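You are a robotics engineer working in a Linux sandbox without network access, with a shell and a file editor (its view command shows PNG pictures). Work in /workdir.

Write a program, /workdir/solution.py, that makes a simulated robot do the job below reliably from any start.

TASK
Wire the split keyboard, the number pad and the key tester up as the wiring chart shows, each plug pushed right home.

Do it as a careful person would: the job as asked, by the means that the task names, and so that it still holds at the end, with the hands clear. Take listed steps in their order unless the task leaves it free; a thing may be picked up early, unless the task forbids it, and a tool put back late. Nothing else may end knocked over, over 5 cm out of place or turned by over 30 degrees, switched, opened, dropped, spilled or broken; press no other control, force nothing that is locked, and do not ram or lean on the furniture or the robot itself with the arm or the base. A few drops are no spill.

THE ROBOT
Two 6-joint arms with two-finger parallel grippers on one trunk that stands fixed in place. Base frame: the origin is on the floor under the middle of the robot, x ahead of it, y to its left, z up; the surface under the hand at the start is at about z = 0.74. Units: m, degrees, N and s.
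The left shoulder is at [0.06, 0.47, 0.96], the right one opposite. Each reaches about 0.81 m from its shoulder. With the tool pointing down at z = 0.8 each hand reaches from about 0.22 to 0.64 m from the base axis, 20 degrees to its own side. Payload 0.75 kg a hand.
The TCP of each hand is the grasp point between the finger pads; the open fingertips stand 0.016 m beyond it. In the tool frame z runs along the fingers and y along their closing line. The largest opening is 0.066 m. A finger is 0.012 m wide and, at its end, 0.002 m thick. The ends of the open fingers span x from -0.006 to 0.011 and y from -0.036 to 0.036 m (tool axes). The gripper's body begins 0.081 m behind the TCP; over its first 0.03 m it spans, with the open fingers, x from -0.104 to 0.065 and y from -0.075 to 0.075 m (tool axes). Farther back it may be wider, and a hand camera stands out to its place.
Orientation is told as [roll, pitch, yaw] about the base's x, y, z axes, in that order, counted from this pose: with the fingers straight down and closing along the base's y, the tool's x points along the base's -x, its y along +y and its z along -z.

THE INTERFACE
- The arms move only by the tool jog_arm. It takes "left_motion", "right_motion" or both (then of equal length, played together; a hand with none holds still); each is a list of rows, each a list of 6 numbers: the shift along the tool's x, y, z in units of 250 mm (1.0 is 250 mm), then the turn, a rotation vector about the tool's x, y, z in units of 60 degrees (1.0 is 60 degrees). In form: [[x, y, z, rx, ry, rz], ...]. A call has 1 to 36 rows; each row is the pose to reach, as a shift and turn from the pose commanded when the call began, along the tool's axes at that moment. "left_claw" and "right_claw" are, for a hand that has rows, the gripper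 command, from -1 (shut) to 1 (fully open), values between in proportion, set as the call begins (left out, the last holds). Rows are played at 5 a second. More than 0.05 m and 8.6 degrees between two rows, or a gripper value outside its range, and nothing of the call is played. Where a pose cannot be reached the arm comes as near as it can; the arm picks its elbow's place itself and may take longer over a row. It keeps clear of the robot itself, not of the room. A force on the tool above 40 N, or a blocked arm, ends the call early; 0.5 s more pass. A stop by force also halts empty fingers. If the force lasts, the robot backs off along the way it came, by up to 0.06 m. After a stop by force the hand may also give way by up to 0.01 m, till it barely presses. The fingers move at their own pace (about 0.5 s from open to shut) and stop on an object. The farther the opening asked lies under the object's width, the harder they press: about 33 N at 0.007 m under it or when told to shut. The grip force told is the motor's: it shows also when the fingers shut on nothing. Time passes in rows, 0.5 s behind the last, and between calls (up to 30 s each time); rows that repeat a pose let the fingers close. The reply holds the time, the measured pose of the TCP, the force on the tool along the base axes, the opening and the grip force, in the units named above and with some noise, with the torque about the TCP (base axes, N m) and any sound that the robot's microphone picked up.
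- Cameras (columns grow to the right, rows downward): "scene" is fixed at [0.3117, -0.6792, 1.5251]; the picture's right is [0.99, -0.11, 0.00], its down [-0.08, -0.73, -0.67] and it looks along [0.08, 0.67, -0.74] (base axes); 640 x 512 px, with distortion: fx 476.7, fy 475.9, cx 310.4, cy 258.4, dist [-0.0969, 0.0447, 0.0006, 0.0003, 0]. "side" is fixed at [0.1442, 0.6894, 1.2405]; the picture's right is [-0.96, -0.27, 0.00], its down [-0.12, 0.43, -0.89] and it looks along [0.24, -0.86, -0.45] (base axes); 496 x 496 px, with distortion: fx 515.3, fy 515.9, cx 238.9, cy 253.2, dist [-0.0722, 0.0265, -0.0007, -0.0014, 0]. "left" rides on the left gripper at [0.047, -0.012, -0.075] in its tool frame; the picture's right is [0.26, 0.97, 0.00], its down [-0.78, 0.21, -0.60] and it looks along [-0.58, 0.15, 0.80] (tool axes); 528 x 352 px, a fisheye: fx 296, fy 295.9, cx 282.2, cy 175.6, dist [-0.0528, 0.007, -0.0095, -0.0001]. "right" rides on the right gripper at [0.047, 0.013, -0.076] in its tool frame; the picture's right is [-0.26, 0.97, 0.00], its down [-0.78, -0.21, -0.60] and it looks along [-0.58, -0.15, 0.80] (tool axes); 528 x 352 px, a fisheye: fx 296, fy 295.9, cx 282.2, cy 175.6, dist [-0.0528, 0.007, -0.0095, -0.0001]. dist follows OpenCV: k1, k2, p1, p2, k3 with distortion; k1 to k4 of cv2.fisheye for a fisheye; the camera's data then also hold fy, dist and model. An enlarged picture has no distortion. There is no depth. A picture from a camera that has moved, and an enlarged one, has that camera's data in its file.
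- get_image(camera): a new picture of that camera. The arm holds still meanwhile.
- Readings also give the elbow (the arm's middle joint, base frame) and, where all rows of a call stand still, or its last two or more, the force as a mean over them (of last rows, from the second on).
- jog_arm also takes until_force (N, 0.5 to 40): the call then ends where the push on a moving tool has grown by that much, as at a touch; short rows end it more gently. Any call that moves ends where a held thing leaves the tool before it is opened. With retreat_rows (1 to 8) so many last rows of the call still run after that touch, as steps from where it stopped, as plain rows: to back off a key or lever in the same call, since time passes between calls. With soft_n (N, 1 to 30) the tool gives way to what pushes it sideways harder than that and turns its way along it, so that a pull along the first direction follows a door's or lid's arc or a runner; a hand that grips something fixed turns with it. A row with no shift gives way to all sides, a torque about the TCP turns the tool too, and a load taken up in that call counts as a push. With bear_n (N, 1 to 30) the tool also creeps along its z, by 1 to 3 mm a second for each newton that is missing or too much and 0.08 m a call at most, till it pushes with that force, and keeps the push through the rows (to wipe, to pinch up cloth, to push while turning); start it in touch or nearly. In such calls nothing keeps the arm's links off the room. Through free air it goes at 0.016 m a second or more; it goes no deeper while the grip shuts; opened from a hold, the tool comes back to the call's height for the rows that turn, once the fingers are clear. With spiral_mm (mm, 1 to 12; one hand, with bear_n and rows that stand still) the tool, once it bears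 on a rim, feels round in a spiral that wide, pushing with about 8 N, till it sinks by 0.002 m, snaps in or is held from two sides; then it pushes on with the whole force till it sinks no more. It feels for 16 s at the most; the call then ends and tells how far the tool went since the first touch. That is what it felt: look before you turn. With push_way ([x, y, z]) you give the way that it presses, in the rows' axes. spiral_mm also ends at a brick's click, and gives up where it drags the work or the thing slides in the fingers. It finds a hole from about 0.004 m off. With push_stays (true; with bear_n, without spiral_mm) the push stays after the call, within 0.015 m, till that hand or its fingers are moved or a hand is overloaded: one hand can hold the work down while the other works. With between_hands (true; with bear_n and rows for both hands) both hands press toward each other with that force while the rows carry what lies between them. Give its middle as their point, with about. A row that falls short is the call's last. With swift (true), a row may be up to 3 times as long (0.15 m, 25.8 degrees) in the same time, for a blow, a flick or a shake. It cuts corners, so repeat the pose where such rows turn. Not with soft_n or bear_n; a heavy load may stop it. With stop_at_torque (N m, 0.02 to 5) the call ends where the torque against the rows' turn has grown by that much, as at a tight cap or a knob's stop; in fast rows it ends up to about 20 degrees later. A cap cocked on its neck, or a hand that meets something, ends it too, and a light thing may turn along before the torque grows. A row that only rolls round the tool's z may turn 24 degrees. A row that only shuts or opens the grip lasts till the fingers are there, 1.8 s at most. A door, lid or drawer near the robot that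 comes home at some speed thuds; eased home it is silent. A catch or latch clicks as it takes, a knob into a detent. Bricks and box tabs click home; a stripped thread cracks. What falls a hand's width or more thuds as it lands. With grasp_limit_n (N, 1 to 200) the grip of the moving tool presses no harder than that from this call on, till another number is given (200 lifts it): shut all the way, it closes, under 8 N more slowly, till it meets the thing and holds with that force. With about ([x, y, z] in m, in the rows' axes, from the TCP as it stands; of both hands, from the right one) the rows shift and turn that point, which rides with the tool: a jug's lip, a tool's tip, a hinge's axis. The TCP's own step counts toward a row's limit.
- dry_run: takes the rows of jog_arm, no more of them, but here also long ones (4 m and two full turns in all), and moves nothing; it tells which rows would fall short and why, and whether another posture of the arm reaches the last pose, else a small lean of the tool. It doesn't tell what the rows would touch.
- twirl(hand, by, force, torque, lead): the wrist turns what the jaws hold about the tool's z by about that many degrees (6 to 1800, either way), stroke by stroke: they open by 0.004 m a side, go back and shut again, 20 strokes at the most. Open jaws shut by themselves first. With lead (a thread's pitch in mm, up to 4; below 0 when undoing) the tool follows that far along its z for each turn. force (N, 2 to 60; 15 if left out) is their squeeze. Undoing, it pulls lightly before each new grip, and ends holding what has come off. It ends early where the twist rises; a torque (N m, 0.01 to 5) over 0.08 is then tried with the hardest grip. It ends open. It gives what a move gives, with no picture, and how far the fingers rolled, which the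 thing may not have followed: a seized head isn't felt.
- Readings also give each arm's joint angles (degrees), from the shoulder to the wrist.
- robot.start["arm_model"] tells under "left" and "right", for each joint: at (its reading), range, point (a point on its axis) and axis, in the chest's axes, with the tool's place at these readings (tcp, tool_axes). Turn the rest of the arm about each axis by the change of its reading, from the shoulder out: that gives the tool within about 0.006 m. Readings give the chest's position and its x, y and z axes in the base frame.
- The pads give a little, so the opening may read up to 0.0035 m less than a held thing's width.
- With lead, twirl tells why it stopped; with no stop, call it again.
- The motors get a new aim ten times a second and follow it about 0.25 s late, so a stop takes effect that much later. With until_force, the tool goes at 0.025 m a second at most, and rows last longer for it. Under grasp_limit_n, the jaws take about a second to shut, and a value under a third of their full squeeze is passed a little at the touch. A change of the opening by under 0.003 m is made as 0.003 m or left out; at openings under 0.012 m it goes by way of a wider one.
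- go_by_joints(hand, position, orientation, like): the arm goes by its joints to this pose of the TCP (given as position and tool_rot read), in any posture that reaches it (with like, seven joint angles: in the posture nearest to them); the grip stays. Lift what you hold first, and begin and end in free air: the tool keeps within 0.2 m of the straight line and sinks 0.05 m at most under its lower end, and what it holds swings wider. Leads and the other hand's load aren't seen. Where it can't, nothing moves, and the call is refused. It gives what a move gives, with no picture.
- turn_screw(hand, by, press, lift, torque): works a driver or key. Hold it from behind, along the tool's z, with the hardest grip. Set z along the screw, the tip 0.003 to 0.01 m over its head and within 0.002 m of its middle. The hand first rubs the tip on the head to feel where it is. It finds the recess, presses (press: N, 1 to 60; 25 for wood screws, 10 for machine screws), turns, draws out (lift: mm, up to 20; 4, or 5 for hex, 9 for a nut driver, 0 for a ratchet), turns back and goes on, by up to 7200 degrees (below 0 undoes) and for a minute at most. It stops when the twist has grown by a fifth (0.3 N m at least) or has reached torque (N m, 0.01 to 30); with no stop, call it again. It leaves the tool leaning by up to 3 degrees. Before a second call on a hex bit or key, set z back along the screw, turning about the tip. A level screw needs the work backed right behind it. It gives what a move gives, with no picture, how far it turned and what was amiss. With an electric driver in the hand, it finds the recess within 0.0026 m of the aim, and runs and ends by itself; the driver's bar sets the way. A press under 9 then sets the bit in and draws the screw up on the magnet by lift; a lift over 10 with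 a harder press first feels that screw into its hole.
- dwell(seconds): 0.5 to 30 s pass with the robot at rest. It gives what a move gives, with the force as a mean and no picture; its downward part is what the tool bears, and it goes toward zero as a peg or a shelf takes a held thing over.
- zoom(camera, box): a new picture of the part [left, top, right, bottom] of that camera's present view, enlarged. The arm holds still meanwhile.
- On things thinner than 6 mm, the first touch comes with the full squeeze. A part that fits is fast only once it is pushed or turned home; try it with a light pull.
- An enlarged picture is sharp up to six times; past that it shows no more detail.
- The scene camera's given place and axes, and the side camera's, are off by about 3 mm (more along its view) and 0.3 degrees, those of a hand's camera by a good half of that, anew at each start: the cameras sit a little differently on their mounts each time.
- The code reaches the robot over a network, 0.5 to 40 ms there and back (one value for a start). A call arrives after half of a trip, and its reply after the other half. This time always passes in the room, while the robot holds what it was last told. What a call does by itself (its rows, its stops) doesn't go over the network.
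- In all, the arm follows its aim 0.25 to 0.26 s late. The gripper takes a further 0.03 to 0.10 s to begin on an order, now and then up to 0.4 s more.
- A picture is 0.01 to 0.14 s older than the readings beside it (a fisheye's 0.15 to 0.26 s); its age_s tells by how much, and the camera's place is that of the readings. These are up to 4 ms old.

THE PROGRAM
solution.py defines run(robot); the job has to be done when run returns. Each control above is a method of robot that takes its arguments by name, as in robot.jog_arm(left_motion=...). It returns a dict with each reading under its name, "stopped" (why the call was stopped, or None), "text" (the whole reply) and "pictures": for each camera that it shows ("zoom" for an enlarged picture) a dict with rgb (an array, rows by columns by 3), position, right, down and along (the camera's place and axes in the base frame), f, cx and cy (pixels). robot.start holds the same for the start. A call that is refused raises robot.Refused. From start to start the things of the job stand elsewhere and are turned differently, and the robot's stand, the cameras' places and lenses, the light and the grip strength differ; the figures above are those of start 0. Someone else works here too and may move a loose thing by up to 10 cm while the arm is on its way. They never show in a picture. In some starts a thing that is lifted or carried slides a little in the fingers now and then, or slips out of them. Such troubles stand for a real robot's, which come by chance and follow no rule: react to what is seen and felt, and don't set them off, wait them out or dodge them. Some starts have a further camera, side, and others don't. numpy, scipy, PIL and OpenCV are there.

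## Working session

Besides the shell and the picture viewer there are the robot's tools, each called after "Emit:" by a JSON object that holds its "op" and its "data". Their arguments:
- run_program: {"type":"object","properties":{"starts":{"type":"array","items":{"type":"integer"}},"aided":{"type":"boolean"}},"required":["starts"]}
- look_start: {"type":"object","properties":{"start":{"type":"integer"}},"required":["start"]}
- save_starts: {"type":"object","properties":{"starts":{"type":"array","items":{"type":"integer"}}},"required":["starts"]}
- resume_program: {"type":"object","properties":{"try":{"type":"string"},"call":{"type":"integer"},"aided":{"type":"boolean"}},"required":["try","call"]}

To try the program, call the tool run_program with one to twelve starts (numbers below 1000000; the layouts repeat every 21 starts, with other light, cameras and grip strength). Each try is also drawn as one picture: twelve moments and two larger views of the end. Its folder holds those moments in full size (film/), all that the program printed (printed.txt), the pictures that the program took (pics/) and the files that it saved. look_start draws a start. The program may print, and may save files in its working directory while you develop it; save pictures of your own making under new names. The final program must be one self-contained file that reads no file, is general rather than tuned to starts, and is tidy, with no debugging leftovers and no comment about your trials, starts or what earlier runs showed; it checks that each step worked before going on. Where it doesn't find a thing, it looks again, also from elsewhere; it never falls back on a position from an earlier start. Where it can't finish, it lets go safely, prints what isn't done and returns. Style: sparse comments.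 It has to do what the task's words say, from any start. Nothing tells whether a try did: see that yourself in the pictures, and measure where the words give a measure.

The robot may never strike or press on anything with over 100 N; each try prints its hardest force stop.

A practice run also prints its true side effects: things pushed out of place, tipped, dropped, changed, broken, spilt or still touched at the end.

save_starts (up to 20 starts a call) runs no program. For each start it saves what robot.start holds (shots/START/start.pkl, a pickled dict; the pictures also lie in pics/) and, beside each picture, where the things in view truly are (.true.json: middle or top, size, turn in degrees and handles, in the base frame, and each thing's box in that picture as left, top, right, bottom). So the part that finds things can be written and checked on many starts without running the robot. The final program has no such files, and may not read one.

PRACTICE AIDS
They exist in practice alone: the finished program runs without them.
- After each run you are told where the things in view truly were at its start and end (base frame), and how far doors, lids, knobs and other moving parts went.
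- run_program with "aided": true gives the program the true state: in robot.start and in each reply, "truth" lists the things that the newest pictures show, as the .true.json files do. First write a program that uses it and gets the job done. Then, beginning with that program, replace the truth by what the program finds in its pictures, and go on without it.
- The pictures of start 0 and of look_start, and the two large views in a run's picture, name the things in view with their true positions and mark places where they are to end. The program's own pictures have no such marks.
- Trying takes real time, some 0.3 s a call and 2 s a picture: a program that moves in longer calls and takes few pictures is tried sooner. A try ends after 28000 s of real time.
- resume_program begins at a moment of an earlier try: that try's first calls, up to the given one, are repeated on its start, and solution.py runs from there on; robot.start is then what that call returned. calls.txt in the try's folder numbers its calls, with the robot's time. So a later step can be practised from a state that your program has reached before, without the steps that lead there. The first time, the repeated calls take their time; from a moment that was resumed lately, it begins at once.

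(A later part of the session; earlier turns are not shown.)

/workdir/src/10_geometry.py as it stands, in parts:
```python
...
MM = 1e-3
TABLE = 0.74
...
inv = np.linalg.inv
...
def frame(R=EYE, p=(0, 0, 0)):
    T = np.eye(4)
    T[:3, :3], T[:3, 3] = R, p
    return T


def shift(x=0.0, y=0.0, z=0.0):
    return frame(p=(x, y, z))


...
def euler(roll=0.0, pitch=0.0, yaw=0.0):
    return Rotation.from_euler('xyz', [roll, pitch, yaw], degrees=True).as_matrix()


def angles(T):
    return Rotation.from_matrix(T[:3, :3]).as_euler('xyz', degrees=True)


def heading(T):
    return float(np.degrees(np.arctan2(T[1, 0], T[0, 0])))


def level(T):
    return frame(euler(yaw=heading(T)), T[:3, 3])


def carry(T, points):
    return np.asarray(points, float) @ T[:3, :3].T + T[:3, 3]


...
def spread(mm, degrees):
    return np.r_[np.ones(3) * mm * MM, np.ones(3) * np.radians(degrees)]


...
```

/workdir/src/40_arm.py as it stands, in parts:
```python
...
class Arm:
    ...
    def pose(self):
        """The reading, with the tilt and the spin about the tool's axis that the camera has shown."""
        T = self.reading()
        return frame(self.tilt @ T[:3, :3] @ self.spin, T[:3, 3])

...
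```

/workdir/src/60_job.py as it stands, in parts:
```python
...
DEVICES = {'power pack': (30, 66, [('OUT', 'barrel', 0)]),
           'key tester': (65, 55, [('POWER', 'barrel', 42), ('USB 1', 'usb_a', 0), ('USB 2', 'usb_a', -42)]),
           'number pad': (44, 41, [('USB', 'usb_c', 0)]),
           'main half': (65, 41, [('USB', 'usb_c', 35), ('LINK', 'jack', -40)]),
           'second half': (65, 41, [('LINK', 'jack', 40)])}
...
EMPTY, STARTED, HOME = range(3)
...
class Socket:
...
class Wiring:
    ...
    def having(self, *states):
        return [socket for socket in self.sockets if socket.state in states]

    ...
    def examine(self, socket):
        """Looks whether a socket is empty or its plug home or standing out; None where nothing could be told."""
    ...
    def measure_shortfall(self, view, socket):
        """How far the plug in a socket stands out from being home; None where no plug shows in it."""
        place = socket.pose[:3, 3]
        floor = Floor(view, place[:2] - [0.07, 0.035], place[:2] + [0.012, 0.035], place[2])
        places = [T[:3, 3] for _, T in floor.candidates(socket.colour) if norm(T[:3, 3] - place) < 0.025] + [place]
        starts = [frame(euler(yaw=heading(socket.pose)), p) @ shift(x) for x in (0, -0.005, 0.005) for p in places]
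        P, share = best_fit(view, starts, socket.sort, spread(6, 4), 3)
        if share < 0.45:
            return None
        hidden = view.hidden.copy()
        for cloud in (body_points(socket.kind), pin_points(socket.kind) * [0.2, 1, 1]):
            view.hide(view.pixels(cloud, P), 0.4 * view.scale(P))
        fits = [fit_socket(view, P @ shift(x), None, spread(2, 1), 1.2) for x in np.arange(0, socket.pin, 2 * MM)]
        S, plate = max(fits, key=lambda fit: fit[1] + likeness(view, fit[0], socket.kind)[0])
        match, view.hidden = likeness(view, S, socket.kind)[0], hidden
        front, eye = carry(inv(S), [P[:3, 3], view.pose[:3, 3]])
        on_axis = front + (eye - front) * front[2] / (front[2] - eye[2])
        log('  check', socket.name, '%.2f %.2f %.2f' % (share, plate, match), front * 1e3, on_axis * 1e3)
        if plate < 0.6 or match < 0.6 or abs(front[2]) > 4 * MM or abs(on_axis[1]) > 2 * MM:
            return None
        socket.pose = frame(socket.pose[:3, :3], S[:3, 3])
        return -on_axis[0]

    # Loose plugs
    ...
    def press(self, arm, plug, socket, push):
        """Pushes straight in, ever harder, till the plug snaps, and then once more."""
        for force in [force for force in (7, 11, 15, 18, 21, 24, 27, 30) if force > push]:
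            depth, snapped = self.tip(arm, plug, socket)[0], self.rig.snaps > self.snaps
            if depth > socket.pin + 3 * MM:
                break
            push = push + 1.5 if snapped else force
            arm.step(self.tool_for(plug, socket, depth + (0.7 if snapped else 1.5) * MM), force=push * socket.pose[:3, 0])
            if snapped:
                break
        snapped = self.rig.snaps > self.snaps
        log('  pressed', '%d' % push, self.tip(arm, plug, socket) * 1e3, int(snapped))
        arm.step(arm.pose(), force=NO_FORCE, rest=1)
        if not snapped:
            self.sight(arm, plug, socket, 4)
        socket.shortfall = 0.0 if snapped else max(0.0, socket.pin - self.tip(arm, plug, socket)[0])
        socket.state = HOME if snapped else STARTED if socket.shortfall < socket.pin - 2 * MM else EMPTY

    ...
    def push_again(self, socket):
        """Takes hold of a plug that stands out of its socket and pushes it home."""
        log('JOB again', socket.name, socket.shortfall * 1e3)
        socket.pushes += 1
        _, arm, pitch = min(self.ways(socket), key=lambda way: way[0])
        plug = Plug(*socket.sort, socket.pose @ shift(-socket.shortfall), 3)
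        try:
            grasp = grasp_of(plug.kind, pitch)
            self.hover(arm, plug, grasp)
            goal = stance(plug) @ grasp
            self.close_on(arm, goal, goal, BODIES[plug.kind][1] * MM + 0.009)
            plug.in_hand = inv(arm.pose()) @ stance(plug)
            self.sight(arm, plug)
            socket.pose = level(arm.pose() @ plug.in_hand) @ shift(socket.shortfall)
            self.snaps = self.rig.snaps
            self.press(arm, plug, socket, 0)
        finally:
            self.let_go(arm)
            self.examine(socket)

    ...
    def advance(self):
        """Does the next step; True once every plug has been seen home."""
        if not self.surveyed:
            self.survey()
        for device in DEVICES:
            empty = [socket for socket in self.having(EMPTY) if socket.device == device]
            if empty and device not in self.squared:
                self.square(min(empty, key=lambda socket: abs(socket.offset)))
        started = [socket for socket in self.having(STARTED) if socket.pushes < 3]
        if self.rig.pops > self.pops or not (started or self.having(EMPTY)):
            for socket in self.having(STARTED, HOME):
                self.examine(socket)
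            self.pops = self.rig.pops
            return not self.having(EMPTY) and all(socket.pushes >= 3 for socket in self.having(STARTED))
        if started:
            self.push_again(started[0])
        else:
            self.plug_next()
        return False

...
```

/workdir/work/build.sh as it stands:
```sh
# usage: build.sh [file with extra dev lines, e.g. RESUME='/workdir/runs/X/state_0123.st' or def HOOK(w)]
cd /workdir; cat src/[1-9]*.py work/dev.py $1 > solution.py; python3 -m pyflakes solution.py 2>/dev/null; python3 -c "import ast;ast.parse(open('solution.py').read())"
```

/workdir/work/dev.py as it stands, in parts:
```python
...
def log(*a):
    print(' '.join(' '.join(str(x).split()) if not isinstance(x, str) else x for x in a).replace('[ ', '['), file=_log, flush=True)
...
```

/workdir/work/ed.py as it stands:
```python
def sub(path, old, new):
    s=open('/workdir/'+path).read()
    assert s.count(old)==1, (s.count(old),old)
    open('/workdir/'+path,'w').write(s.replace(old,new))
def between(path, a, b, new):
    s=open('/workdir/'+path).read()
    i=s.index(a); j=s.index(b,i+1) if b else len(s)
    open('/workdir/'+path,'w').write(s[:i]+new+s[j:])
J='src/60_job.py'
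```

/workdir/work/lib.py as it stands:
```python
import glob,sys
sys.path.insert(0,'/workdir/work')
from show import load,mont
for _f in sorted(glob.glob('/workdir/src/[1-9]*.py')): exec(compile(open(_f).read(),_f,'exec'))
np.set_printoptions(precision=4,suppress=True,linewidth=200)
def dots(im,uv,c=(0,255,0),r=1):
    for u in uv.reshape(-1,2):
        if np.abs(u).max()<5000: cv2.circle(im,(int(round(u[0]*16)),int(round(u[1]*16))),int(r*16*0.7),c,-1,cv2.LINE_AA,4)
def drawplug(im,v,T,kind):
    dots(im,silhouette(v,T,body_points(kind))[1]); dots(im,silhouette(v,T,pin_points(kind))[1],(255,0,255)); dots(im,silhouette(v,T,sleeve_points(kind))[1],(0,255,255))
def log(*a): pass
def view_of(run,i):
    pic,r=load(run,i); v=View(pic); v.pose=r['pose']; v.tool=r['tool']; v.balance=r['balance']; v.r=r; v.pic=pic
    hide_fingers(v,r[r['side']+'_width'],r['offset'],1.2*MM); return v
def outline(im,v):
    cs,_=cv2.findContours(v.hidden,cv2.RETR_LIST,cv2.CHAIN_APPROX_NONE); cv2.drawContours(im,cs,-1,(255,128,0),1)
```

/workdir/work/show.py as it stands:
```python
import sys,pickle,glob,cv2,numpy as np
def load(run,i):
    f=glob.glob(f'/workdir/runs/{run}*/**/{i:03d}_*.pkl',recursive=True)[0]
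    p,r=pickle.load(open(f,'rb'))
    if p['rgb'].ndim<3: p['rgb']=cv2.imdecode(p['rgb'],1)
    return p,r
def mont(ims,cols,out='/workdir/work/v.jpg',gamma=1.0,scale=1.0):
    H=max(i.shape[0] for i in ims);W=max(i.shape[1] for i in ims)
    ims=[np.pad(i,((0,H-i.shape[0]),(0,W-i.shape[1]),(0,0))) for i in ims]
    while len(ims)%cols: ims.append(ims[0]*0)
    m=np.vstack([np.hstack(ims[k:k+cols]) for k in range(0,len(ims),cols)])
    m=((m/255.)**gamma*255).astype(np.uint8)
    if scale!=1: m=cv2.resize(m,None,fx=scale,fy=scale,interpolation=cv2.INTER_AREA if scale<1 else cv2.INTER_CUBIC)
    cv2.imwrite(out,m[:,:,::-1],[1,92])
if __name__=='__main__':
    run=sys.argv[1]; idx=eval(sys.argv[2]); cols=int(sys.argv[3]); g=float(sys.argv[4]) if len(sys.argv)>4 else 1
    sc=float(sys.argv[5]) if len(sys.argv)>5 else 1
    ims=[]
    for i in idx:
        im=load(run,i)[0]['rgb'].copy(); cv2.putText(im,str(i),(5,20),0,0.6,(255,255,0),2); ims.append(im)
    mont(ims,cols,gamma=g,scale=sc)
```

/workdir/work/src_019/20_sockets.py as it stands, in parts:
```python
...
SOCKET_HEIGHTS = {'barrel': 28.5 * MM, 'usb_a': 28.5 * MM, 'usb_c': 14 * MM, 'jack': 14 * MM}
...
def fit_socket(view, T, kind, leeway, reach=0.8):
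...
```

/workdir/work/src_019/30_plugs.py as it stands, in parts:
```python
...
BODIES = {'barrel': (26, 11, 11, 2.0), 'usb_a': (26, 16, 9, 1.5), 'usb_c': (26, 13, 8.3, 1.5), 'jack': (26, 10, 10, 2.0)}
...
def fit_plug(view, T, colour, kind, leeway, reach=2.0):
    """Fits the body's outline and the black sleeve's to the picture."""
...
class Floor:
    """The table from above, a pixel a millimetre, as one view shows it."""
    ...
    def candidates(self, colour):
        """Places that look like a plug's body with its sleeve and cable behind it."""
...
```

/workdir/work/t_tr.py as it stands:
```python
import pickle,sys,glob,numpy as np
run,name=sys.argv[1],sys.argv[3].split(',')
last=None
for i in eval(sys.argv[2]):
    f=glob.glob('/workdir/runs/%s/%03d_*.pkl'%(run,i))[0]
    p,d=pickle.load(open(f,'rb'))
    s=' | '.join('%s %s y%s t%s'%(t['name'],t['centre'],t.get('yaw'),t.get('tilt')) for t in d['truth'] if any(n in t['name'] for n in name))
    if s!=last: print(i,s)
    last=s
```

View /workdir/work/v.jpg

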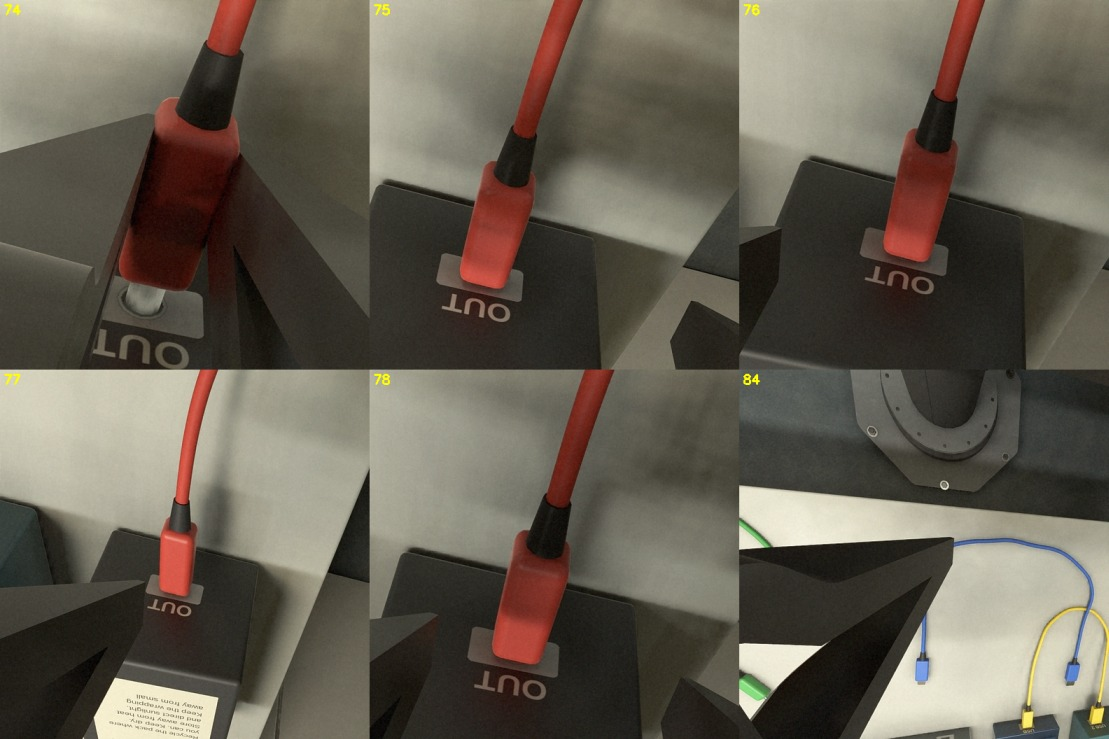

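```bash
cd /workdir/work && cat > e2.py <<'E'
from ed import *
sub(J,"push = push + 1.5 if snapped else force","push = min(push + 3, 30) if snapped else force")
sub(J,"""        log('  check', socket.name, '%.2f %.2f %.2f' % (share, plate, match), front * 1e3, on_axis * 1e3)
""","""        askew = BODIES[socket.kind][1] / 2 * MM * max(0, abs((inv(S) @ P)[1, 0]) - 0.02)
        log('  check', socket.name, '%.2f %.2f %.2f' % (share, plate, match), front * 1e3, on_axis * 1e3, '%.2f' % (askew * 1e3))
""")
sub(J,"        return -on_axis[0]\n","        return askew - on_axis[0]\n")
sub(J,"""            socket.pose = level(arm.pose() @ plug.in_hand) @ shift(socket.shortfall)
""","""            socket.pose[:3, 3] = carry(arm.pose() @ plug.in_hand, [socket.shortfall, 0, 0])
""")
E
python3 e2.py; sh build.sh; cat t_short.py | head -30; python3 t_tr.py 019_start10 "range(265,280)" "blue plug"; tail -32 ../runs/019_start10/log.txt | grep -B1 "main half USB"
```

```text
import re,glob,sys,numpy as np,collections
D=collections.defaultdict(list)
for d in sorted(glob.glob('/workdir/runs/'+sys.argv[1]+'_*')):
    for l in open(d+'/log.txt'):
        if l.startswith('  check'):
            h=l[:l.find('[')].split(); n=[float(x) for x in re.findall(r'-?\d+\.?\d*',l[l.find('['):])]
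            name=' '.join(h[1:-3]); k='barrel' if h[-4] in('OUT','POWER') else 'jack' if h[-4]=='LINK' else 'c' if h[-4]=='USB' else 'a'
            if float(h[-2])>=.6 and float(h[-1])>=.6: D[k].append((-n[3],-n[0],n[2]))
for k,v in D.items():
    v=np.array(v); print(k,len(v),'on_axis',np.percentile(v[:,0],[0,10,50,90]).round(2),np.sort(v[:,0])[-8:],'direct',np.percentile(v[:,1],[0,10,50,90]).round(2),'z',np.percentile(v[:,2],[0,10,50,90,100]).round(1))
265 blue plug [0.477, 0.121, 0.768] y-88.0 t90 | blue plug [0.484, -0.104, 0.755] y-103.0 t90
266 blue plug [0.478, 0.122, 0.768] y-90.0 t90 | blue plug [0.484, -0.104, 0.755] y-103.0 t90
267 blue plug [0.479, 0.122, 0.768] y-90.0 t89 | blue plug [0.484, -0.104, 0.755] y-103.0 t90
268 blue plug [0.486, 0.122, 0.768] y-90.0 t89 | blue plug [0.484, -0.104, 0.755] y-103.0 t90
```

```bash
cd /workdir/work && grep -B1 "check main half USB" ../runs/019_start10/log.txt; grep -B1 "check main half USB" ../runs/020_start19/log.txt; cat > t_ask.py <<'E'
from lib import *
import re
def log(*a):
    if 'check' in a[0]: print(*a)
for run in sys.argv[1:]:
    pic=None
    for l in open('/workdir/runs/'+run+'/log.txt'):
        w=l.split()
        if w and w[0]=='pic': pic=int(w[1])
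        if l.startswith('  check main half USB'):
            v=view_of(run,pic)
            s=Socket('main half','USB','usb_c',35)
            t=[t for t in v.r['truth'] if t['name']=='main keyboard half'][0]
            best=None
            for dx in (-0.006,0,0.006):
              for dy in (-0.006,0,0.006):
                s.pose=shift(t['centre'][0]-0.05+dx,t['centre'][1]+0.035+dy,0.754)
                r=Wiring.measure_shortfall(None,v,s)
                if r is not None: break
              if r is not None: break
            print(run,pic,r)
E
python3 t_ask.py 019_start10 020_start19; python3 show.py 019_start10 "[187,269,270,271,272,273,274,275]" 4 0.8 0.55
```

```text
pic 114 call 443 t 542
  check main half USB 0.81 1.00 0.90 [0.9 -0.3 -0.9] [0.2 -0.2 0. ]
--
pic 188 call 720 t 919
  check main half USB 0.73 1.00 0.89 [0.7 -0.3 -0.6] [0.1 -0.2 0. ]
pic 159 call 565 t 693
  check main half USB 0.97 1.00 0.91 [0.5 -0.2 -0.5] [0.1 -0.2 0. ]
--
pic 180 call 642 t 788
  check main half USB 0.95 1.00 0.89 [-0. 0. -0.4] [-0.4 0. 0. ]
019_start10 114 -0.00020154278059116145
019_start10 188 -8.209355075964372e-05
020_start19 159 -0.0001001084574363424
020_start19 180 0.0005778622576339538
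```

View /workdir/work/v.jpg

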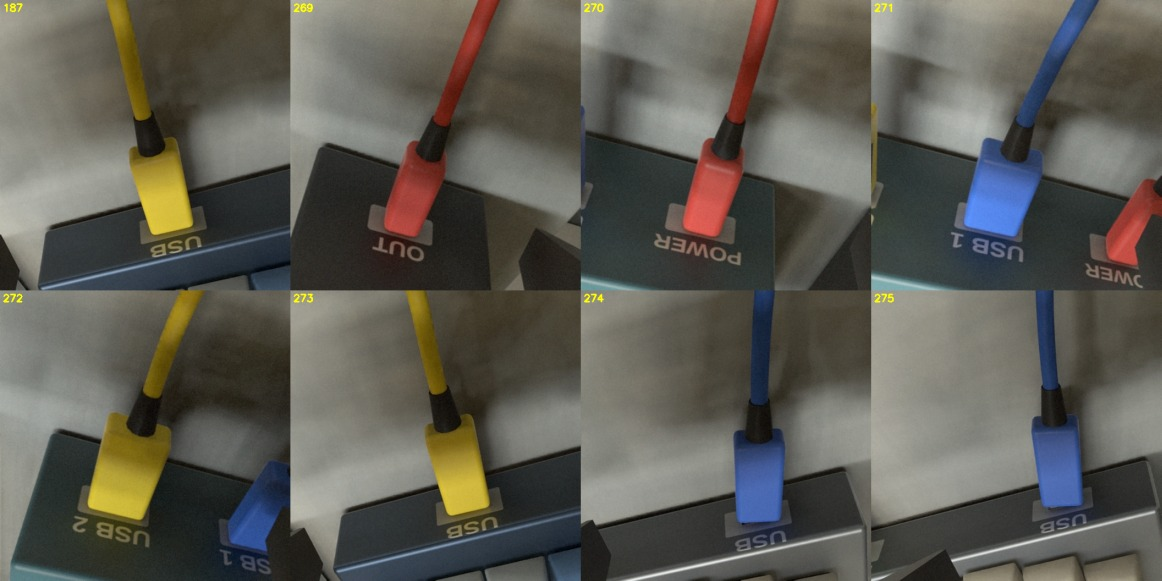

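```bash
cd /workdir/work && cat > e3.py <<'E'
from ed import *
sub(J,"""        starts = [frame(euler(yaw=heading(socket.pose)), p) @ shift(x) for x in (0, -0.005, 0.005) for p in places]
""","""        starts = [frame(euler(yaw=heading(socket.pose) + yaw), p) @ shift(x * MM)
                  for x, yaw in ((0, 0), (-5, 0), (5, 0), (0, -10), (0, 10)) for p in places]
""")
sub(J,"""            for socket in self.having(STARTED, HOME):
                self.examine(socket)
""","""            for socket in self.having(STARTED, HOME):
                if self.examine(socket) is None:
                    socket.state = STARTED
""")
E
python3 e3.py; sh build.sh; sed -i "s/if l.startswith('  check main half USB'):/if w and w[0]=='pic' and pic in (274,275,276):/" t_ask.py; python3 t_ask.py 019_start10
```

```text
019_start10 274 None
019_start10 275 None
019_start10 276 None
```

```bash
cd /workdir/work && cat > t_ask2.py <<'E'
from lib import *
ims=[]
for pic in (274,275):
    v=view_of('019_start10',pic)
    t=[t for t in v.r['truth'] if t['name']=='main keyboard half'][0]
    print(t['centre'], v.tool[:3,3])
    place=np.array([t['centre'][0]-0.05,t['centre'][1]+0.035,0.754])
    floor=Floor(v,place[:2]-[0.07,0.035],place[:2]+[0.012,0.035],place[2])
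    c=floor.candidates('blue'); print([(s,T[:3,3],heading(T)) for s,T in c])
    im=v.rgb.astype(np.uint8).copy()
    for s,T in c[:1]:
        for yaw in (0,-10,10):
            P,share=fit_plug(v,frame(euler(yaw=yaw),T[:3,3]),'blue','usb_c',spread(6,4),3); print(yaw,P[:3,3],angles(P),share)
        P,share=fit_plug(v,T,'blue','usb_c',spread(6,4),3); print(P[:3,3],angles(P),share)
        drawplug(im,v,P,'usb_c')
    ims.append(im)
cv2.imwrite('v.jpg',np.hstack(ims)[...,::-1])
E
python3 t_ask2.py
```

```text
[0.549, -0.143, 0.761] [ 0.4743 -0.1088  0.7933]
[(1.645469307899475, array([ 0.4977, -0.1077,  0.754 ]), -12.0), (1.104964256286621, array([ 0.5077, -0.1147,  0.754 ]), -48.00000000000001), (1.0443739891052246, array([ 0.4586, -0.103 ,  0.754 ]), -162.0)]
0 [ 0.4937 -0.1037  0.7559] [9.423  1.0364 2.6344] 0.273972602739726
-10 [ 0.4931 -0.1046  0.7565] [  0.7943  -0.6727 -10.0944] 0.9798657718120806
10 [ 0.493  -0.1088  0.7561] [1.5169 2.0778 8.3039] 0.1793103448275862
[ 0.4931 -0.1046  0.7565] [  0.7848  -0.6737 -10.0968] 0.9798657718120806
[0.549, -0.143, 0.761] [ 0.4757 -0.0931  0.8175]
[(1.6760157346725464, array([ 0.4977, -0.1077,  0.754 ]), -12.0), (1.0340440273284912, array([ 0.5043, -0.0891,  0.754 ]), 66.0), (0.9731825590133667, array([ 0.4586, -0.105 ,  0.754 ]), -162.0)]
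0 [ 0.4953 -0.1048  0.7542] [1.2274 0.8227 0.092 ] 0.21428571428571427
-10 [ 0.4939 -0.1049  0.7563] [  0.1148  -0.7116 -10.3049] 0.9868421052631579
10 [ 0.4972 -0.1044  0.7518] [ 1.6959  3.8318 14.3954] 0.24183006535947713
[ 0.4939 -0.1049  0.7563] [  0.1373  -0.7108 -10.2992] 0.993421052631579
```

View /workdir/work/v.jpg

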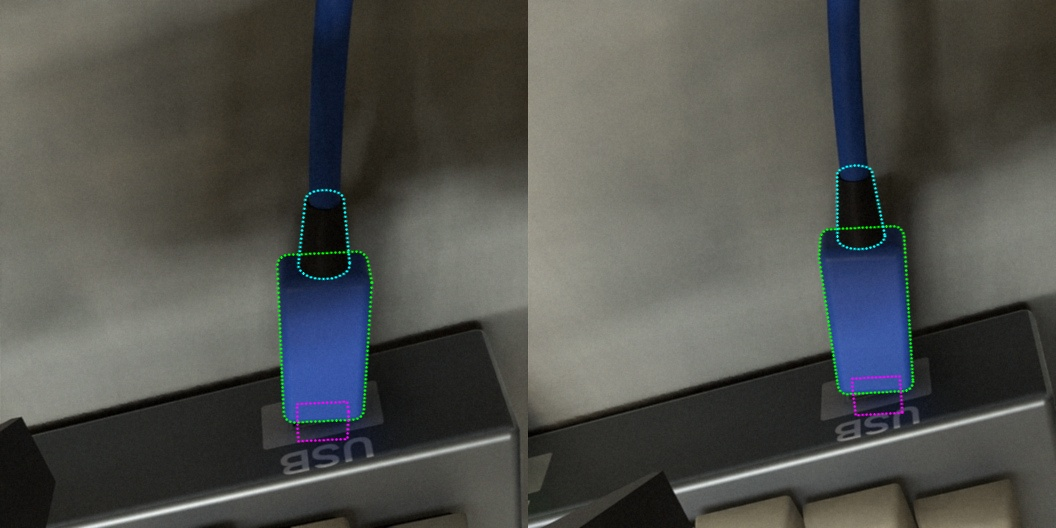

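```bash
cd /workdir/work && cat > e4.py <<'E'
from ed import *
sub(J,"""        fits = [fit_socket(view, P @ shift(x), None, spread(2, 1), 1.2) for x in np.arange(0, socket.pin, 2 * MM)]
""","""        fits = [fit_socket(view, P @ frame(euler(yaw=yaw), [x, 0, 0]), None, spread(2, [1, 1, 2]), 1.2)
                for x in np.arange(0, socket.pin, 2 * MM) for yaw in (0, heading(inv(P) @ socket.pose))]
""")
E
python3 e4.py; sh build.sh; sed -i "s/s.pose=shift(t\['centre'\]\[0\]-0.05+dx,t\['centre'\]\[1\]+0.035+dy,0.754)/s.pose=frame(euler(yaw=2),[t['centre'][0]-0.05+dx,t['centre'][1]+0.035+dy,0.754])/" t_ask.py;  python3 t_ask.py 019_start10
cat > t_ask3.py <<'E'
from lib import *
import re
out=[]
def log(*a):
    if 'check' in a[0]: out.append(a)
import lib
Wiring.measure_shortfall.__globals__['log']=log
for run in sys.argv[1:]:
    pic=None; res=[]
    for l in open('/workdir/runs/'+run+'/log.txt'):
        w=l.split()
        if w and w[0]=='pic': pic=int(w[1])
        if l.startswith('  check'):
            v=view_of(run,pic)
            s=[Socket(d,*e) for d,(_,_,es) in DEVICES.items() for e in es]; s=[x for x in s if l.startswith('  check '+x.name+' ') and l[9+len(x.name)] in '01' and l[10+len(x.name)]=='.'][0]
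            ts=[t for t in v.r['truth'] if t['name'].split()[0]==s.device.split()[0] and t['name'].split()[-1]==s.device.split()[-1]]
            if not ts: continue
            t=ts[0]; old=-float(re.findall(r'-?\d+\.?\d*',l[l.find('['):])[3])
            s.pose=shift(t['centre'][0]-0.05,t['centre'][1]+s.offset,TABLE+SOCKET_HEIGHTS[s.kind])
            r=Wiring.measure_shortfall(None,v,s)
            res.append('%s %.1f>%s'%(s.kind[-1],old,'None' if r is None else '%.1f(%s)'%(r*1e3,out[-1][-1])))
    print(run,*res)
E
python3 t_ask3.py 020_start17 020_start18 020_start19 020_start2
```

```text
019_start10 274 0.0025890302167313815
019_start10 275 0.0026111623363025077
019_start10 276 0.0026016377851140857
020_start17 l 0.2>0.2(0.00) l 0.1>0.1(0.00) c -0.2>-0.2(0.00) a -0.0>-0.0(0.00) a 0.1>0.1(0.00) c -0.2>-0.2(0.00) k 0.1>0.1(0.00) k 0.1>0.1(0.00) l 0.1>0.2(0.00) l 0.2>0.2(0.00) a 0.1>0.0(0.00) a -0.1>0.1(0.00) c -0.2>-0.2(0.00) c -0.1>-0.1(0.00) k 0.1>0.1(0.00) k 0.1>0.1(0.00)
020_start18 l 0.1>0.1(0.00) l 0.1>0.1(0.00) a -0.1>-0.1(0.00) c -0.1>-0.1(0.00) a -0.1>-0.1(0.00) c -0.1>-0.1(0.00) k 0.2>0.2(0.00) k 0.2>0.3(0.00) l 0.2>0.2(0.00) l 0.1>0.1(0.00) a -0.1>-0.1(0.00) a -0.1>-0.1(0.00) c -0.1>-0.1(0.00) c -0.1>-0.1(0.00) k 0.2>0.2(0.00) k 0.3>0.2(0.00)
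020_start19 a -0.1>-0.1(0.00) c -0.0>-0.0(0.00) l 0.2>0.2(0.00) l 0.2>0.2(0.00) k 0.1>0.1(0.00) k 0.1>0.1(0.00) c -0.1>-0.1(0.00) a -0.0>0.0(0.00) l 0.2>0.2(0.00) l 0.2>0.2(0.00) a -0.0>-0.0(0.00) a -0.1>-0.1(0.00) c -0.0>-0.0(0.00) c 0.4>0.8(0.39) k 0.1>0.1(0.00) k 0.1>0.2(0.00)
020_start2 l 0.2>0.2(0.00) l 0.1>0.1(0.00) c -0.1>-0.2(0.00) a -0.1>-0.0(0.00) a -0.1>-0.1(0.00) c -0.1>-0.1(0.00) k 0.2>0.2(0.00) k 0.2>0.2(0.00) l 0.2>0.2(0.00) l 0.1>0.1(0.00) a -0.1>-0.1(0.00) a -0.1>-0.1(0.00) c -0.1>-0.1(0.00) c -0.1>-0.1(0.00) k 0.2>0.2(0.00) k 0.2>0.2(0.05)
```

Emit:
{"op": "run_program", "data": {"starts": [21,22,23,24,25,26,27,28,29,30], "aided": true}}

```text
start 21: the program ran to its end; ended at 762 s after 646 calls; force stops 0; side effects: none; picture: runs/021_start21/film.png
truly, at the start (base frame, m): red cable middle [0.319, 0.101, 0.743]; red plug middle [0.41, 0.156, 0.745], turned -87.0 degrees; red plug middle [0.416, 0.056, 0.745], turned -87.0 degrees; yellow cable middle [0.321, 0.167, 0.744]; yellow plug middle [0.424, 0.196, 0.744], turned -102.0 degrees; yellow plug middle [0.402, 0.099, 0.744], turned -102.0 degrees; blue cable middle [0.277, -0.125, 0.742]; blue plug middle [0.374, -0.021, 0.744], turned -85.0 degrees; blue plug middle [0.391, -0.21, 0.744], turned -84.0 degrees; green cable middle [0.319, -0.365, 0.743]; green plug middle [0.396, -0.289, 0.745], turned -73.0 degrees; green plug middle [0.426, -0.384, 0.745], turned -73.0 degrees; main keyboard half middle [0.535, -0.157, 0.761], turned -93.0 degrees; second keyboard half middle [0.53, -0.317, 0.761], turned -90.0 degrees; number pad middle [0.528, -0.015, 0.761], turned -96.0 degrees; key tester middle [0.538, 0.128, 0.767], turned -93.0 degrees
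truly, at the end (base frame, m): red cable middle [0.394, 0.202, 0.754]; red plug middle [0.486, 0.249, 0.768], turned -90.0 degrees; red plug middle [0.486, 0.168, 0.768], turned -87.0 degrees; yellow cable middle [0.436, 0.088, 0.76]; yellow plug middle [0.486, 0.086, 0.768], turned -92.0 degrees; yellow plug middle [0.485, -0.015, 0.755], turned -91.0 degrees; blue cable middle [0.389, 0.002, 0.751]; blue plug middle [0.486, 0.127, 0.768], turned -90.0 degrees; blue plug middle [0.484, -0.124, 0.755], turned -90.0 degrees; green cable middle [0.392, -0.238, 0.747]; green plug middle [0.488, -0.199, 0.755], turned -90.0 degrees; green plug middle [0.488, -0.278, 0.755], turned -90.0 degrees; second keyboard half middle [0.549, -0.318, 0.761], turned -90.0 degrees; power pack middle [0.549, 0.249, 0.773], turned -90.0 degrees; main keyboard half middle [0.549, -0.158, 0.761], turned -90.0 degrees; key tester middle [0.549, 0.127, 0.767], turned -90.0 degrees

start 22: the program ran to its end; ended at 2367 s after 1661 calls; force stops 0; side effects: none; picture: runs/021_start22/film.png
truly, at the start (base frame, m): red cable middle [0.317, 0.312, 0.744]; red plug middle [0.391, 0.384, 0.745], turned -73.0 degrees; red plug middle [0.423, 0.296, 0.745], turned -72.0 degrees; yellow cable middle [0.333, 0.3, 0.743]; yellow plug middle [0.432, 0.341, 0.744], turned -96.0 degrees; yellow plug middle [0.42, 0.241, 0.744], turned -94.0 degrees; blue cable middle [0.301, 0.138, 0.742]; blue plug middle [0.441, 0.163, 0.744], turned -121.0 degrees; blue plug middle [0.341, 0.002, 0.744], turned -121.0 degrees; green cable middle [0.279, -0.249, 0.743]; green plug middle [0.365, -0.182, 0.745], turned -80.0 degrees; green plug middle [0.383, -0.28, 0.745],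 turned -80.0 degrees; power pack middle [0.544, 0.345, 0.773], turned -86.0 degrees; key tester middle [0.538, 0.223, 0.767], turned -91.0 degrees; main keyboard half middle [0.536, -0.056, 0.761], turned -90.0 degrees; number pad middle [0.537, 0.079, 0.761], turned -87.0 degrees
truly, at the end (base frame, m): red cable middle [0.394, 0.296, 0.756]; red plug middle [0.486, 0.346, 0.768], turned -90.0 degrees; red plug middle [0.486, 0.265, 0.768], turned -90.0 degrees; yellow cable middle [0.402, 0.176, 0.751]; yellow plug middle [0.479, 0.23, 0.75], turned -120.0 degrees; yellow plug middle [0.485, 0.08, 0.755], turned -90.0 degrees; blue cable middle [0.412, 0.121, 0.749]; blue plug middle [0.489, 0.293, 0.753], turned -47.0 degrees; blue plug middle [0.485, -0.021, 0.755], turned -91.0 degrees; green cable middle [0.392, -0.134, 0.747]; green plug middle [0.488, -0.096, 0.755], turned -90.0 degrees; green plug middle [0.488, -0.173, 0.755], turned -90.0 degrees; power pack middle [0.549, 0.346, 0.773], turned -90.0 degrees; key tester middle [0.549, 0.223, 0.767], turned -90.0 degrees; second keyboard half middle [0.549, -0.213, 0.761], turned -90.0 degrees; number pad middle [0.549, 0.08, 0.761], turned -90.0 degrees
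Not done: the blue plug is not home in key tester USB 1.
Not done: the yellow plug is not home in key tester USB 2.

start 23: the program ran to its end; ended at 667 s after 554 calls; force stops 0; side effects: none; picture: runs/021_start23/film.png
truly, at the start (base frame, m): red cable middle [0.289, 0.156, 0.743]; red plug middle [0.37, 0.225, 0.745], turned -78.0 degrees; red plug middle [0.391, 0.127, 0.745], turned -78.0 degrees; yellow cable middle [0.299, 0.108, 0.744]; yellow plug middle [0.386, 0.169, 0.744], turned -83.0 degrees; yellow plug middle [0.397, 0.07, 0.744], turned -83.0 degrees; blue cable middle [0.247, -0.062, 0.741]; blue plug middle [0.371, 0.012, 0.744], turned -100.0 degrees; blue plug middle [0.327, -0.186, 0.745], turned -109.0 degrees; green cable middle [0.29, -0.216, 0.743]; green plug middle [0.352, -0.124, 0.745], turned -61.0 degrees; green plug middle [0.397, -0.217, 0.745], turned -63.0 degrees; main keyboard half middle [0.541, -0.107, 0.761], turned -90.0 degrees; number pad middle [0.548, 0.036, 0.761], turned -90.0 degrees; key tester middle [0.546, 0.171, 0.767], turned -91.0 degrees; second keyboard half middle [0.543, -0.278, 0.761], turned -91.0 degrees
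truly, at the end (base frame, m): red cable middle [0.392, 0.251, 0.754]; red plug middle [0.486, 0.29, 0.768], turned -90.0 degrees; red plug middle [0.486, 0.212, 0.768], turned -90.0 degrees; yellow cable middle [0.392, 0.083, 0.751]; yellow plug middle [0.486, 0.128, 0.768], turned -90.0 degrees; yellow plug middle [0.485, 0.036, 0.755], turned -90.0 degrees; blue cable middle [0.387, 0.05, 0.751]; blue plug middle [0.486, 0.17, 0.768], turned -90.0 degrees; blue plug middle [0.485, -0.072, 0.755], turned -90.0 degrees; green cable middle [0.405, -0.194, 0.748]; green plug middle [0.488, -0.238, 0.755], turned -90.0 degrees; green plug middle [0.488, -0.147, 0.755], turned -90.0 degrees; power pack middle [0.549, 0.291, 0.773], turned -90.0 degrees; second keyboard half middle [0.549, -0.278, 0.761], turned -90.0 degrees; key tester middle [0.549, 0.17, 0.767], turned -90.0 degrees; main keyboard half middle [0.549, -0.107, 0.761], turned -90.0 degrees

start 24: the program ran to its end; ended at 4152 s after 3425 calls; force stops 0; side effects: none; picture: runs/021_start24/film.png
truly, at the start (base frame, m): red cable middle [0.372, 0.125, 0.743]; red plug middle [0.471, 0.165, 0.745], turned -95.0 degrees; red plug middle [0.462, 0.066, 0.745], turned -95.0 degrees; yellow cable middle [0.34, 0.048, 0.744]; yellow plug middle [0.421, 0.121, 0.744], turned -74.0 degrees; yellow plug middle [0.441, 0.022, 0.744], turned -76.0 degrees; blue cable middle [0.354, -0.124, 0.742]; blue plug middle [0.447, -0.017, 0.744], turned -82.0 degrees; blue plug middle [0.471, -0.204, 0.744], turned -82.0 degrees; green cable middle [0.337, -0.328, 0.743]; green plug middle [0.408, -0.245, 0.745], turned -68.0 degrees; green plug middle [0.445, -0.338, 0.745],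 turned -68.0 degrees; main keyboard half middle [0.598, -0.153, 0.761], turned -90.0 degrees; number pad middle [0.591, -0.018, 0.761], turned -97.0 degrees; second keyboard half middle [0.579, -0.313, 0.761], turned -91.0 degrees; key tester middle [0.582, 0.132, 0.767], turned -85.0 degrees
truly, at the end (base frame, m): red cable middle [0.445, 0.194, 0.756]; red plug middle [0.536, 0.253, 0.768], turned -87.0 degrees; red plug middle [0.535, 0.174, 0.768], turned -88.0 degrees; yellow cable middle [0.424, 0.031, 0.751]; yellow plug middle [0.536, 0.09, 0.768], turned -90.0 degrees; yellow plug middle [0.489, -0.047, 0.754], turned -89.0 degrees; blue cable middle [0.439, 0.009, 0.749]; blue plug middle [0.536, 0.132, 0.768], turned -90.0 degrees; blue plug middle [0.535, -0.117, 0.755], turned -90.0 degrees; green cable middle [0.442, -0.231, 0.747]; green plug middle [0.538, -0.192, 0.755], turned -90.0 degrees; green plug middle [0.538, -0.273, 0.755], turned -90.0 degrees; second keyboard half middle [0.599, -0.313, 0.761], turned -90.0 degrees; power pack middle [0.599, 0.254, 0.773], turned -90.0 degrees; main keyboard half middle [0.599, -0.152, 0.761], turned -90.0 degrees; key tester middle [0.599, 0.132, 0.767], turned -90.0 degrees
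Not done: the yellow plug is not home in number pad USB.

start 25: the program ran to its end; ended at 633 s after 541 calls; force stops 0; side effects: none; picture: runs/021_start25/film.png
truly, at the start (base frame, m): red cable middle [0.362, 0.124, 0.744]; red plug middle [0.395, 0.218, 0.745], turned -57.0 degrees; red plug middle [0.477, 0.145, 0.745], turned -56.0 degrees; yellow cable middle [0.371, 0.113, 0.743]; yellow plug middle [0.473, 0.168, 0.744], turned -85.0 degrees; yellow plug middle [0.453, 0.071, 0.745], turned -80.0 degrees; blue cable middle [0.312, -0.022, 0.742]; blue plug middle [0.435, 0.037, 0.744], turned -109.0 degrees; blue plug middle [0.387, -0.146, 0.744], turned -108.0 degrees; green cable middle [0.35, -0.275, 0.743]; green plug middle [0.455, -0.246, 0.745], turned -102.0 degrees; green plug middle [0.435, -0.343, 0.745], turned -102.0 degrees; key tester middle [0.581, 0.167, 0.767], turned -93.0 degrees; main keyboard half middle [0.579, -0.104, 0.761], turned -85.0 degrees; power pack middle [0.598, 0.3, 0.773], turned -90.0 degrees; number pad middle [0.598, 0.036, 0.761], turned -90.0 degrees
truly, at the end (base frame, m): red cable middle [0.443, 0.254, 0.754]; red plug middle [0.536, 0.3, 0.768], turned -90.0 degrees; red plug middle [0.536, 0.209, 0.768], turned -90.0 degrees; yellow cable middle [0.468, 0.119, 0.757]; yellow plug middle [0.536, 0.125, 0.768], turned -90.0 degrees; yellow plug middle [0.534, 0.037, 0.755], turned -93.0 degrees; blue cable middle [0.436, 0.042, 0.753]; blue plug middle [0.536, 0.167, 0.768], turned -90.0 degrees; blue plug middle [0.534, -0.07, 0.755], turned -90.0 degrees; green cable middle [0.442, -0.189, 0.747]; green plug middle [0.538, -0.144, 0.755], turned -90.0 degrees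; green plug middle [0.538, -0.237, 0.755], turned -90.0 degrees; power pack middle [0.599, 0.3, 0.773], turned -90.0 degrees; second keyboard half middle [0.599, -0.277, 0.761], turned -90.0 degrees; key tester middle [0.599, 0.167, 0.767], turned -90.0 degrees; main keyboard half middle [0.598, -0.104, 0.761], turned -90.0 degrees

start 26: the program ran to its end; ended at 776 s after 631 calls; force stops 0; side effects: none; picture: runs/021_start26/film.png
truly, at the start (base frame, m): red cable middle [0.35, 0.231, 0.743]; red plug middle [0.451, 0.278, 0.745], turned -87.0 degrees; red plug middle [0.438, 0.184, 0.745], turned -89.0 degrees; yellow cable middle [0.366, 0.1, 0.743]; yellow plug middle [0.463, 0.118, 0.744], turned -110.0 degrees; yellow plug middle [0.446, 0.026, 0.744], turned -109.0 degrees; blue cable middle [0.368, -0.151, 0.742]; blue plug middle [0.467, -0.049, 0.744], turned -86.0 degrees; blue plug middle [0.479, -0.238, 0.744], turned -86.0 degrees; green cable middle [0.289, -0.255, 0.742]; green plug middle [0.378, -0.193, 0.745], turned -82.0 degrees; green plug middle [0.392, -0.292, 0.745], turned -83.0 degrees; key tester middle [0.587, 0.132, 0.767], turned -92.0 degrees; main keyboard half middle [0.581, -0.145, 0.761], turned -88.0 degrees; power pack middle [0.579, 0.255, 0.773], turned -84.0 degrees; number pad middle [0.587, -0.002, 0.761], turned -85.0 degrees
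truly, at the end (base frame, m): red cable middle [0.442, 0.214, 0.753]; red plug middle [0.536, 0.254, 0.768], turned -90.0 degrees; red plug middle [0.536, 0.174, 0.767], turned -90.0 degrees; yellow cable middle [0.442, 0.047, 0.75]; yellow plug middle [0.536, 0.09, 0.768], turned -90.0 degrees; yellow plug middle [0.534, 0.001, 0.755], turned -90.0 degrees; blue cable middle [0.437, 0.009, 0.751]; blue plug middle [0.536, 0.132, 0.767], turned -90.0 degrees; blue plug middle [0.535, -0.11, 0.755], turned -90.0 degrees; green cable middle [0.442, -0.228, 0.747]; green plug middle [0.538, -0.185, 0.755], turned -90.0 degrees; green plug middle [0.538, -0.273, 0.755], turned -90.0 degrees; second keyboard half middle [0.599, -0.313, 0.761], turned -90.0 degrees; power pack middle [0.599, 0.254, 0.773], turned -90.0 degrees; main keyboard half middle [0.599, -0.145, 0.761], turned -90.0 degrees; key tester middle [0.599, 0.132, 0.767], turned -90.0 degrees

start 27: the program ran to its end; ended at 1233 s after 830 calls; force stops 1, the hardest at 40 N; side effects: none; picture: runs/021_start27/film.png
truly, at the start (base frame, m): red cable middle [0.353, 0.301, 0.743]; red plug middle [0.453, 0.338, 0.745], turned -97.0 degrees; red plug middle [0.441, 0.239, 0.745], turned -97.0 degrees; yellow cable middle [0.355, 0.155, 0.743]; yellow plug middle [0.454, 0.196, 0.744], turned -96.0 degrees; yellow plug middle [0.443, 0.096, 0.744], turned -96.0 degrees; blue cable middle [0.328, -0.004, 0.742]; blue plug middle [0.466, 0.03, 0.744], turned -118.0 degrees; blue plug middle [0.377, -0.136, 0.744], turned -118.0 degrees; green cable middle [0.35, -0.272, 0.743]; green plug middle [0.452, -0.235, 0.745], turned -98.0 degrees; green plug middle [0.438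, -0.334, 0.745], turned -98.0 degrees; main keyboard half middle [0.583, -0.099, 0.761], turned -88.0 degrees; number pad middle [0.598, 0.036, 0.761], turned -90.0 degrees; second keyboard half middle [0.578, -0.258, 0.761], turned -87.0 degrees; key tester middle [0.579, 0.167, 0.767], turned -93.0 degrees
truly, at the end (base frame, m): red cable middle [0.443, 0.254, 0.754]; red plug middle [0.536, 0.3, 0.768], turned -90.0 degrees; red plug middle [0.536, 0.208, 0.768], turned -90.0 degrees; yellow cable middle [0.442, 0.079, 0.753]; yellow plug middle [0.536, 0.124, 0.768], turned -90.0 degrees; yellow plug middle [0.535, 0.036, 0.755], turned -90.0 degrees; blue cable middle [0.397, -0.006, 0.744]; blue plug middle [0.466, 0.03, 0.744], turned -118.0 degrees; blue plug middle [0.534, -0.066, 0.755], turned -89.0 degrees; green cable middle [0.442, -0.179, 0.747]; green plug middle [0.538, -0.141, 0.755], turned -90.0 degrees; green plug middle [0.538, -0.218, 0.755], turned -90.0 degrees; power pack middle [0.599, 0.3, 0.773], turned -90.0 degrees; second keyboard half middle [0.599, -0.258, 0.761], turned -90.0 degrees; key tester middle [0.599, 0.166, 0.767], turned -90.0 degrees; main keyboard half middle [0.598, -0.1, 0.761], turned -89.0 degrees
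Not done: the blue plug is not home in key tester USB 1.

start 28: the program ran to its end; ended at 689 s after 562 calls; force stops 0; side effects: none; picture: runs/021_start28/film.png
truly, at the start (base frame, m): red cable middle [0.309, 0.142, 0.743]; red plug middle [0.38, 0.222, 0.745], turned -70.0 degrees; red plug middle [0.414, 0.128, 0.745], turned -70.0 degrees; yellow cable middle [0.303, 0.136, 0.744]; yellow plug middle [0.42, 0.175, 0.744], turned -90.0 degrees; yellow plug middle [0.368, 0.067, 0.744], turned -97.0 degrees; blue cable middle [0.273, -0.01, 0.743]; blue plug middle [0.339, 0.116, 0.745], turned -69.0 degrees; blue plug middle [0.402, -0.056, 0.744], turned -66.0 degrees; green cable middle [0.298, -0.256, 0.743]; green plug middle [0.407, -0.25, 0.745], turned -114.0 degrees; green plug middle [0.365, -0.341, 0.745], turned -114.0 degrees; power pack middle [0.522, 0.294, 0.773], turned -93.0 degrees; key tester middle [0.548, 0.175, 0.767], turned -90.0 degrees; main keyboard half middle [0.537, -0.105, 0.761], turned -93.0 degrees; number pad middle [0.535, 0.041, 0.761], turned -96.0 degrees
truly, at the end (base frame, m): red cable middle [0.393, 0.254, 0.754]; red plug middle [0.486, 0.294, 0.768], turned -90.0 degrees; red plug middle [0.486, 0.217, 0.767], turned -89.0 degrees; yellow cable middle [0.392, 0.089, 0.752]; yellow plug middle [0.486, 0.133, 0.768], turned -90.0 degrees; yellow plug middle [0.484, 0.04, 0.755], turned -90.0 degrees; blue cable middle [0.389, 0.051, 0.75]; blue plug middle [0.486, 0.175, 0.768], turned -90.0 degrees; blue plug middle [0.485, -0.071, 0.755], turned -90.0 degrees; green cable middle [0.392, -0.182, 0.747]; green plug middle [0.488, -0.146, 0.755], turned -90.0 degrees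; green plug middle [0.488, -0.222, 0.755], turned -90.0 degrees; power pack middle [0.549, 0.294, 0.773], turned -90.0 degrees; second keyboard half middle [0.549, -0.262, 0.761], turned -90.0 degrees; key tester middle [0.549, 0.175, 0.767], turned -90.0 degrees; main keyboard half middle [0.549, -0.106, 0.761], turned -90.0 degrees

start 29: the program ran to its end; ended at 704 s after 583 calls; force stops 0; side effects: none; picture: runs/021_start29/film.png
truly, at the start (base frame, m): red cable middle [0.32, 0.348, 0.743]; red plug middle [0.416, 0.394, 0.745], turned -92.0 degrees; red plug middle [0.413, 0.294, 0.745], turned -92.0 degrees; yellow cable middle [0.288, 0.144, 0.743]; yellow plug middle [0.365, 0.216, 0.744], turned -74.0 degrees; yellow plug middle [0.391, 0.121, 0.744], turned -77.0 degrees; blue cable middle [0.245, -0.049, 0.741]; blue plug middle [0.304, 0.069, 0.744], turned -75.0 degrees; blue plug middle [0.38, -0.088, 0.744], turned -64.0 degrees; green cable middle [0.293, -0.209, 0.743]; green plug middle [0.4, -0.191, 0.745], turned -108.0 degrees; green plug middle [0.369, -0.286, 0.745], turned -108.0 degrees; main keyboard half middle [0.54, -0.046, 0.761], turned -92.0 degrees; power pack middle [0.537, 0.366, 0.773], turned -91.0 degrees; key tester middle [0.542, 0.236, 0.767], turned -88.0 degrees; number pad middle [0.548, 0.086, 0.761], turned -90.0 degrees
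truly, at the end (base frame, m): red cable middle [0.393, 0.322, 0.754]; red plug middle [0.486, 0.366, 0.768], turned -90.0 degrees; red plug middle [0.486, 0.279, 0.768], turned -90.0 degrees; yellow cable middle [0.393, 0.143, 0.752]; yellow plug middle [0.486, 0.195, 0.768], turned -90.0 degrees; yellow plug middle [0.485, 0.086, 0.755], turned -90.0 degrees; blue cable middle [0.39, 0.112, 0.75]; blue plug middle [0.486, 0.237, 0.768], turned -90.0 degrees; blue plug middle [0.484, -0.012, 0.755], turned -90.0 degrees; green cable middle [0.392, -0.123, 0.747]; green plug middle [0.488, -0.087, 0.755], turned -90.0 degrees; green plug middle [0.488, -0.161, 0.755], turned -90.0 degrees; power pack middle [0.549, 0.366, 0.773], turned -90.0 degrees; key tester middle [0.549, 0.237, 0.767], turned -90.0 degrees; second keyboard half middle [0.549, -0.201, 0.761], turned -90.0 degrees; number pad middle [0.549, 0.086, 0.761], turned -90.0 degrees

start 30: the program ran to its end; ended at 900 s after 697 calls; force stops 1, the hardest at 40 N; side effects: none; picture: runs/021_start30/film.png
truly, at the start (base frame, m): red cable middle [0.342, 0.295, 0.743]; red plug middle [0.427, 0.359, 0.745], turned -81.0 degrees; red plug middle [0.443, 0.261, 0.745], turned -81.0 degrees; yellow cable middle [0.332, 0.163, 0.743]; yellow plug middle [0.425, 0.216, 0.744], turned -88.0 degrees; yellow plug middle [0.427, 0.116, 0.744], turned -88.0 degrees; blue cable middle [0.272, 0.023, 0.742]; blue plug middle [0.402, 0.079, 0.744], turned -109.0 degrees; blue plug middle [0.341, -0.1, 0.744], turned -109.0 degrees; green cable middle [0.337, -0.27, 0.743]; green plug middle [0.428, -0.211, 0.745], turned -84.0 degrees; green plug middle [0.437, -0.31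, 0.745], turned -84.0 degrees; power pack middle [0.523, 0.36, 0.773], turned -84.0 degrees; key tester middle [0.543, 0.229, 0.767], turned -88.0 degrees; main keyboard half middle [0.543, -0.058, 0.761], turned -93.0 degrees; second keyboard half middle [0.548, -0.213, 0.761], turned -90.0 degrees
truly, at the end (base frame, m): red cable middle [0.393, 0.315, 0.754]; red plug middle [0.486, 0.358, 0.768], turned -90.0 degrees; red plug middle [0.486, 0.273, 0.768], turned -90.0 degrees; yellow cable middle [0.393, 0.138, 0.75]; yellow plug middle [0.486, 0.189, 0.768], turned -90.0 degrees; yellow plug middle [0.485, 0.086, 0.754], turned -90.0 degrees; blue cable middle [0.39, 0.103, 0.751]; blue plug middle [0.486, 0.231, 0.768], turned -90.0 degrees; blue plug middle [0.485, -0.025, 0.755], turned -90.0 degrees; green cable middle [0.392, -0.136, 0.747]; green plug middle [0.488, -0.1, 0.755], turned -90.0 degrees; green plug middle [0.488, -0.174, 0.755], turned -90.0 degrees; power pack middle [0.549, 0.358, 0.773], turned -90.0 degrees; key tester middle [0.549, 0.231, 0.767], turned -90.0 degrees; second keyboard half middle [0.549, -0.214, 0.761], turned -90.0 degrees; number pad middle [0.549, 0.086, 0.761], turned -90.0 degrees
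```

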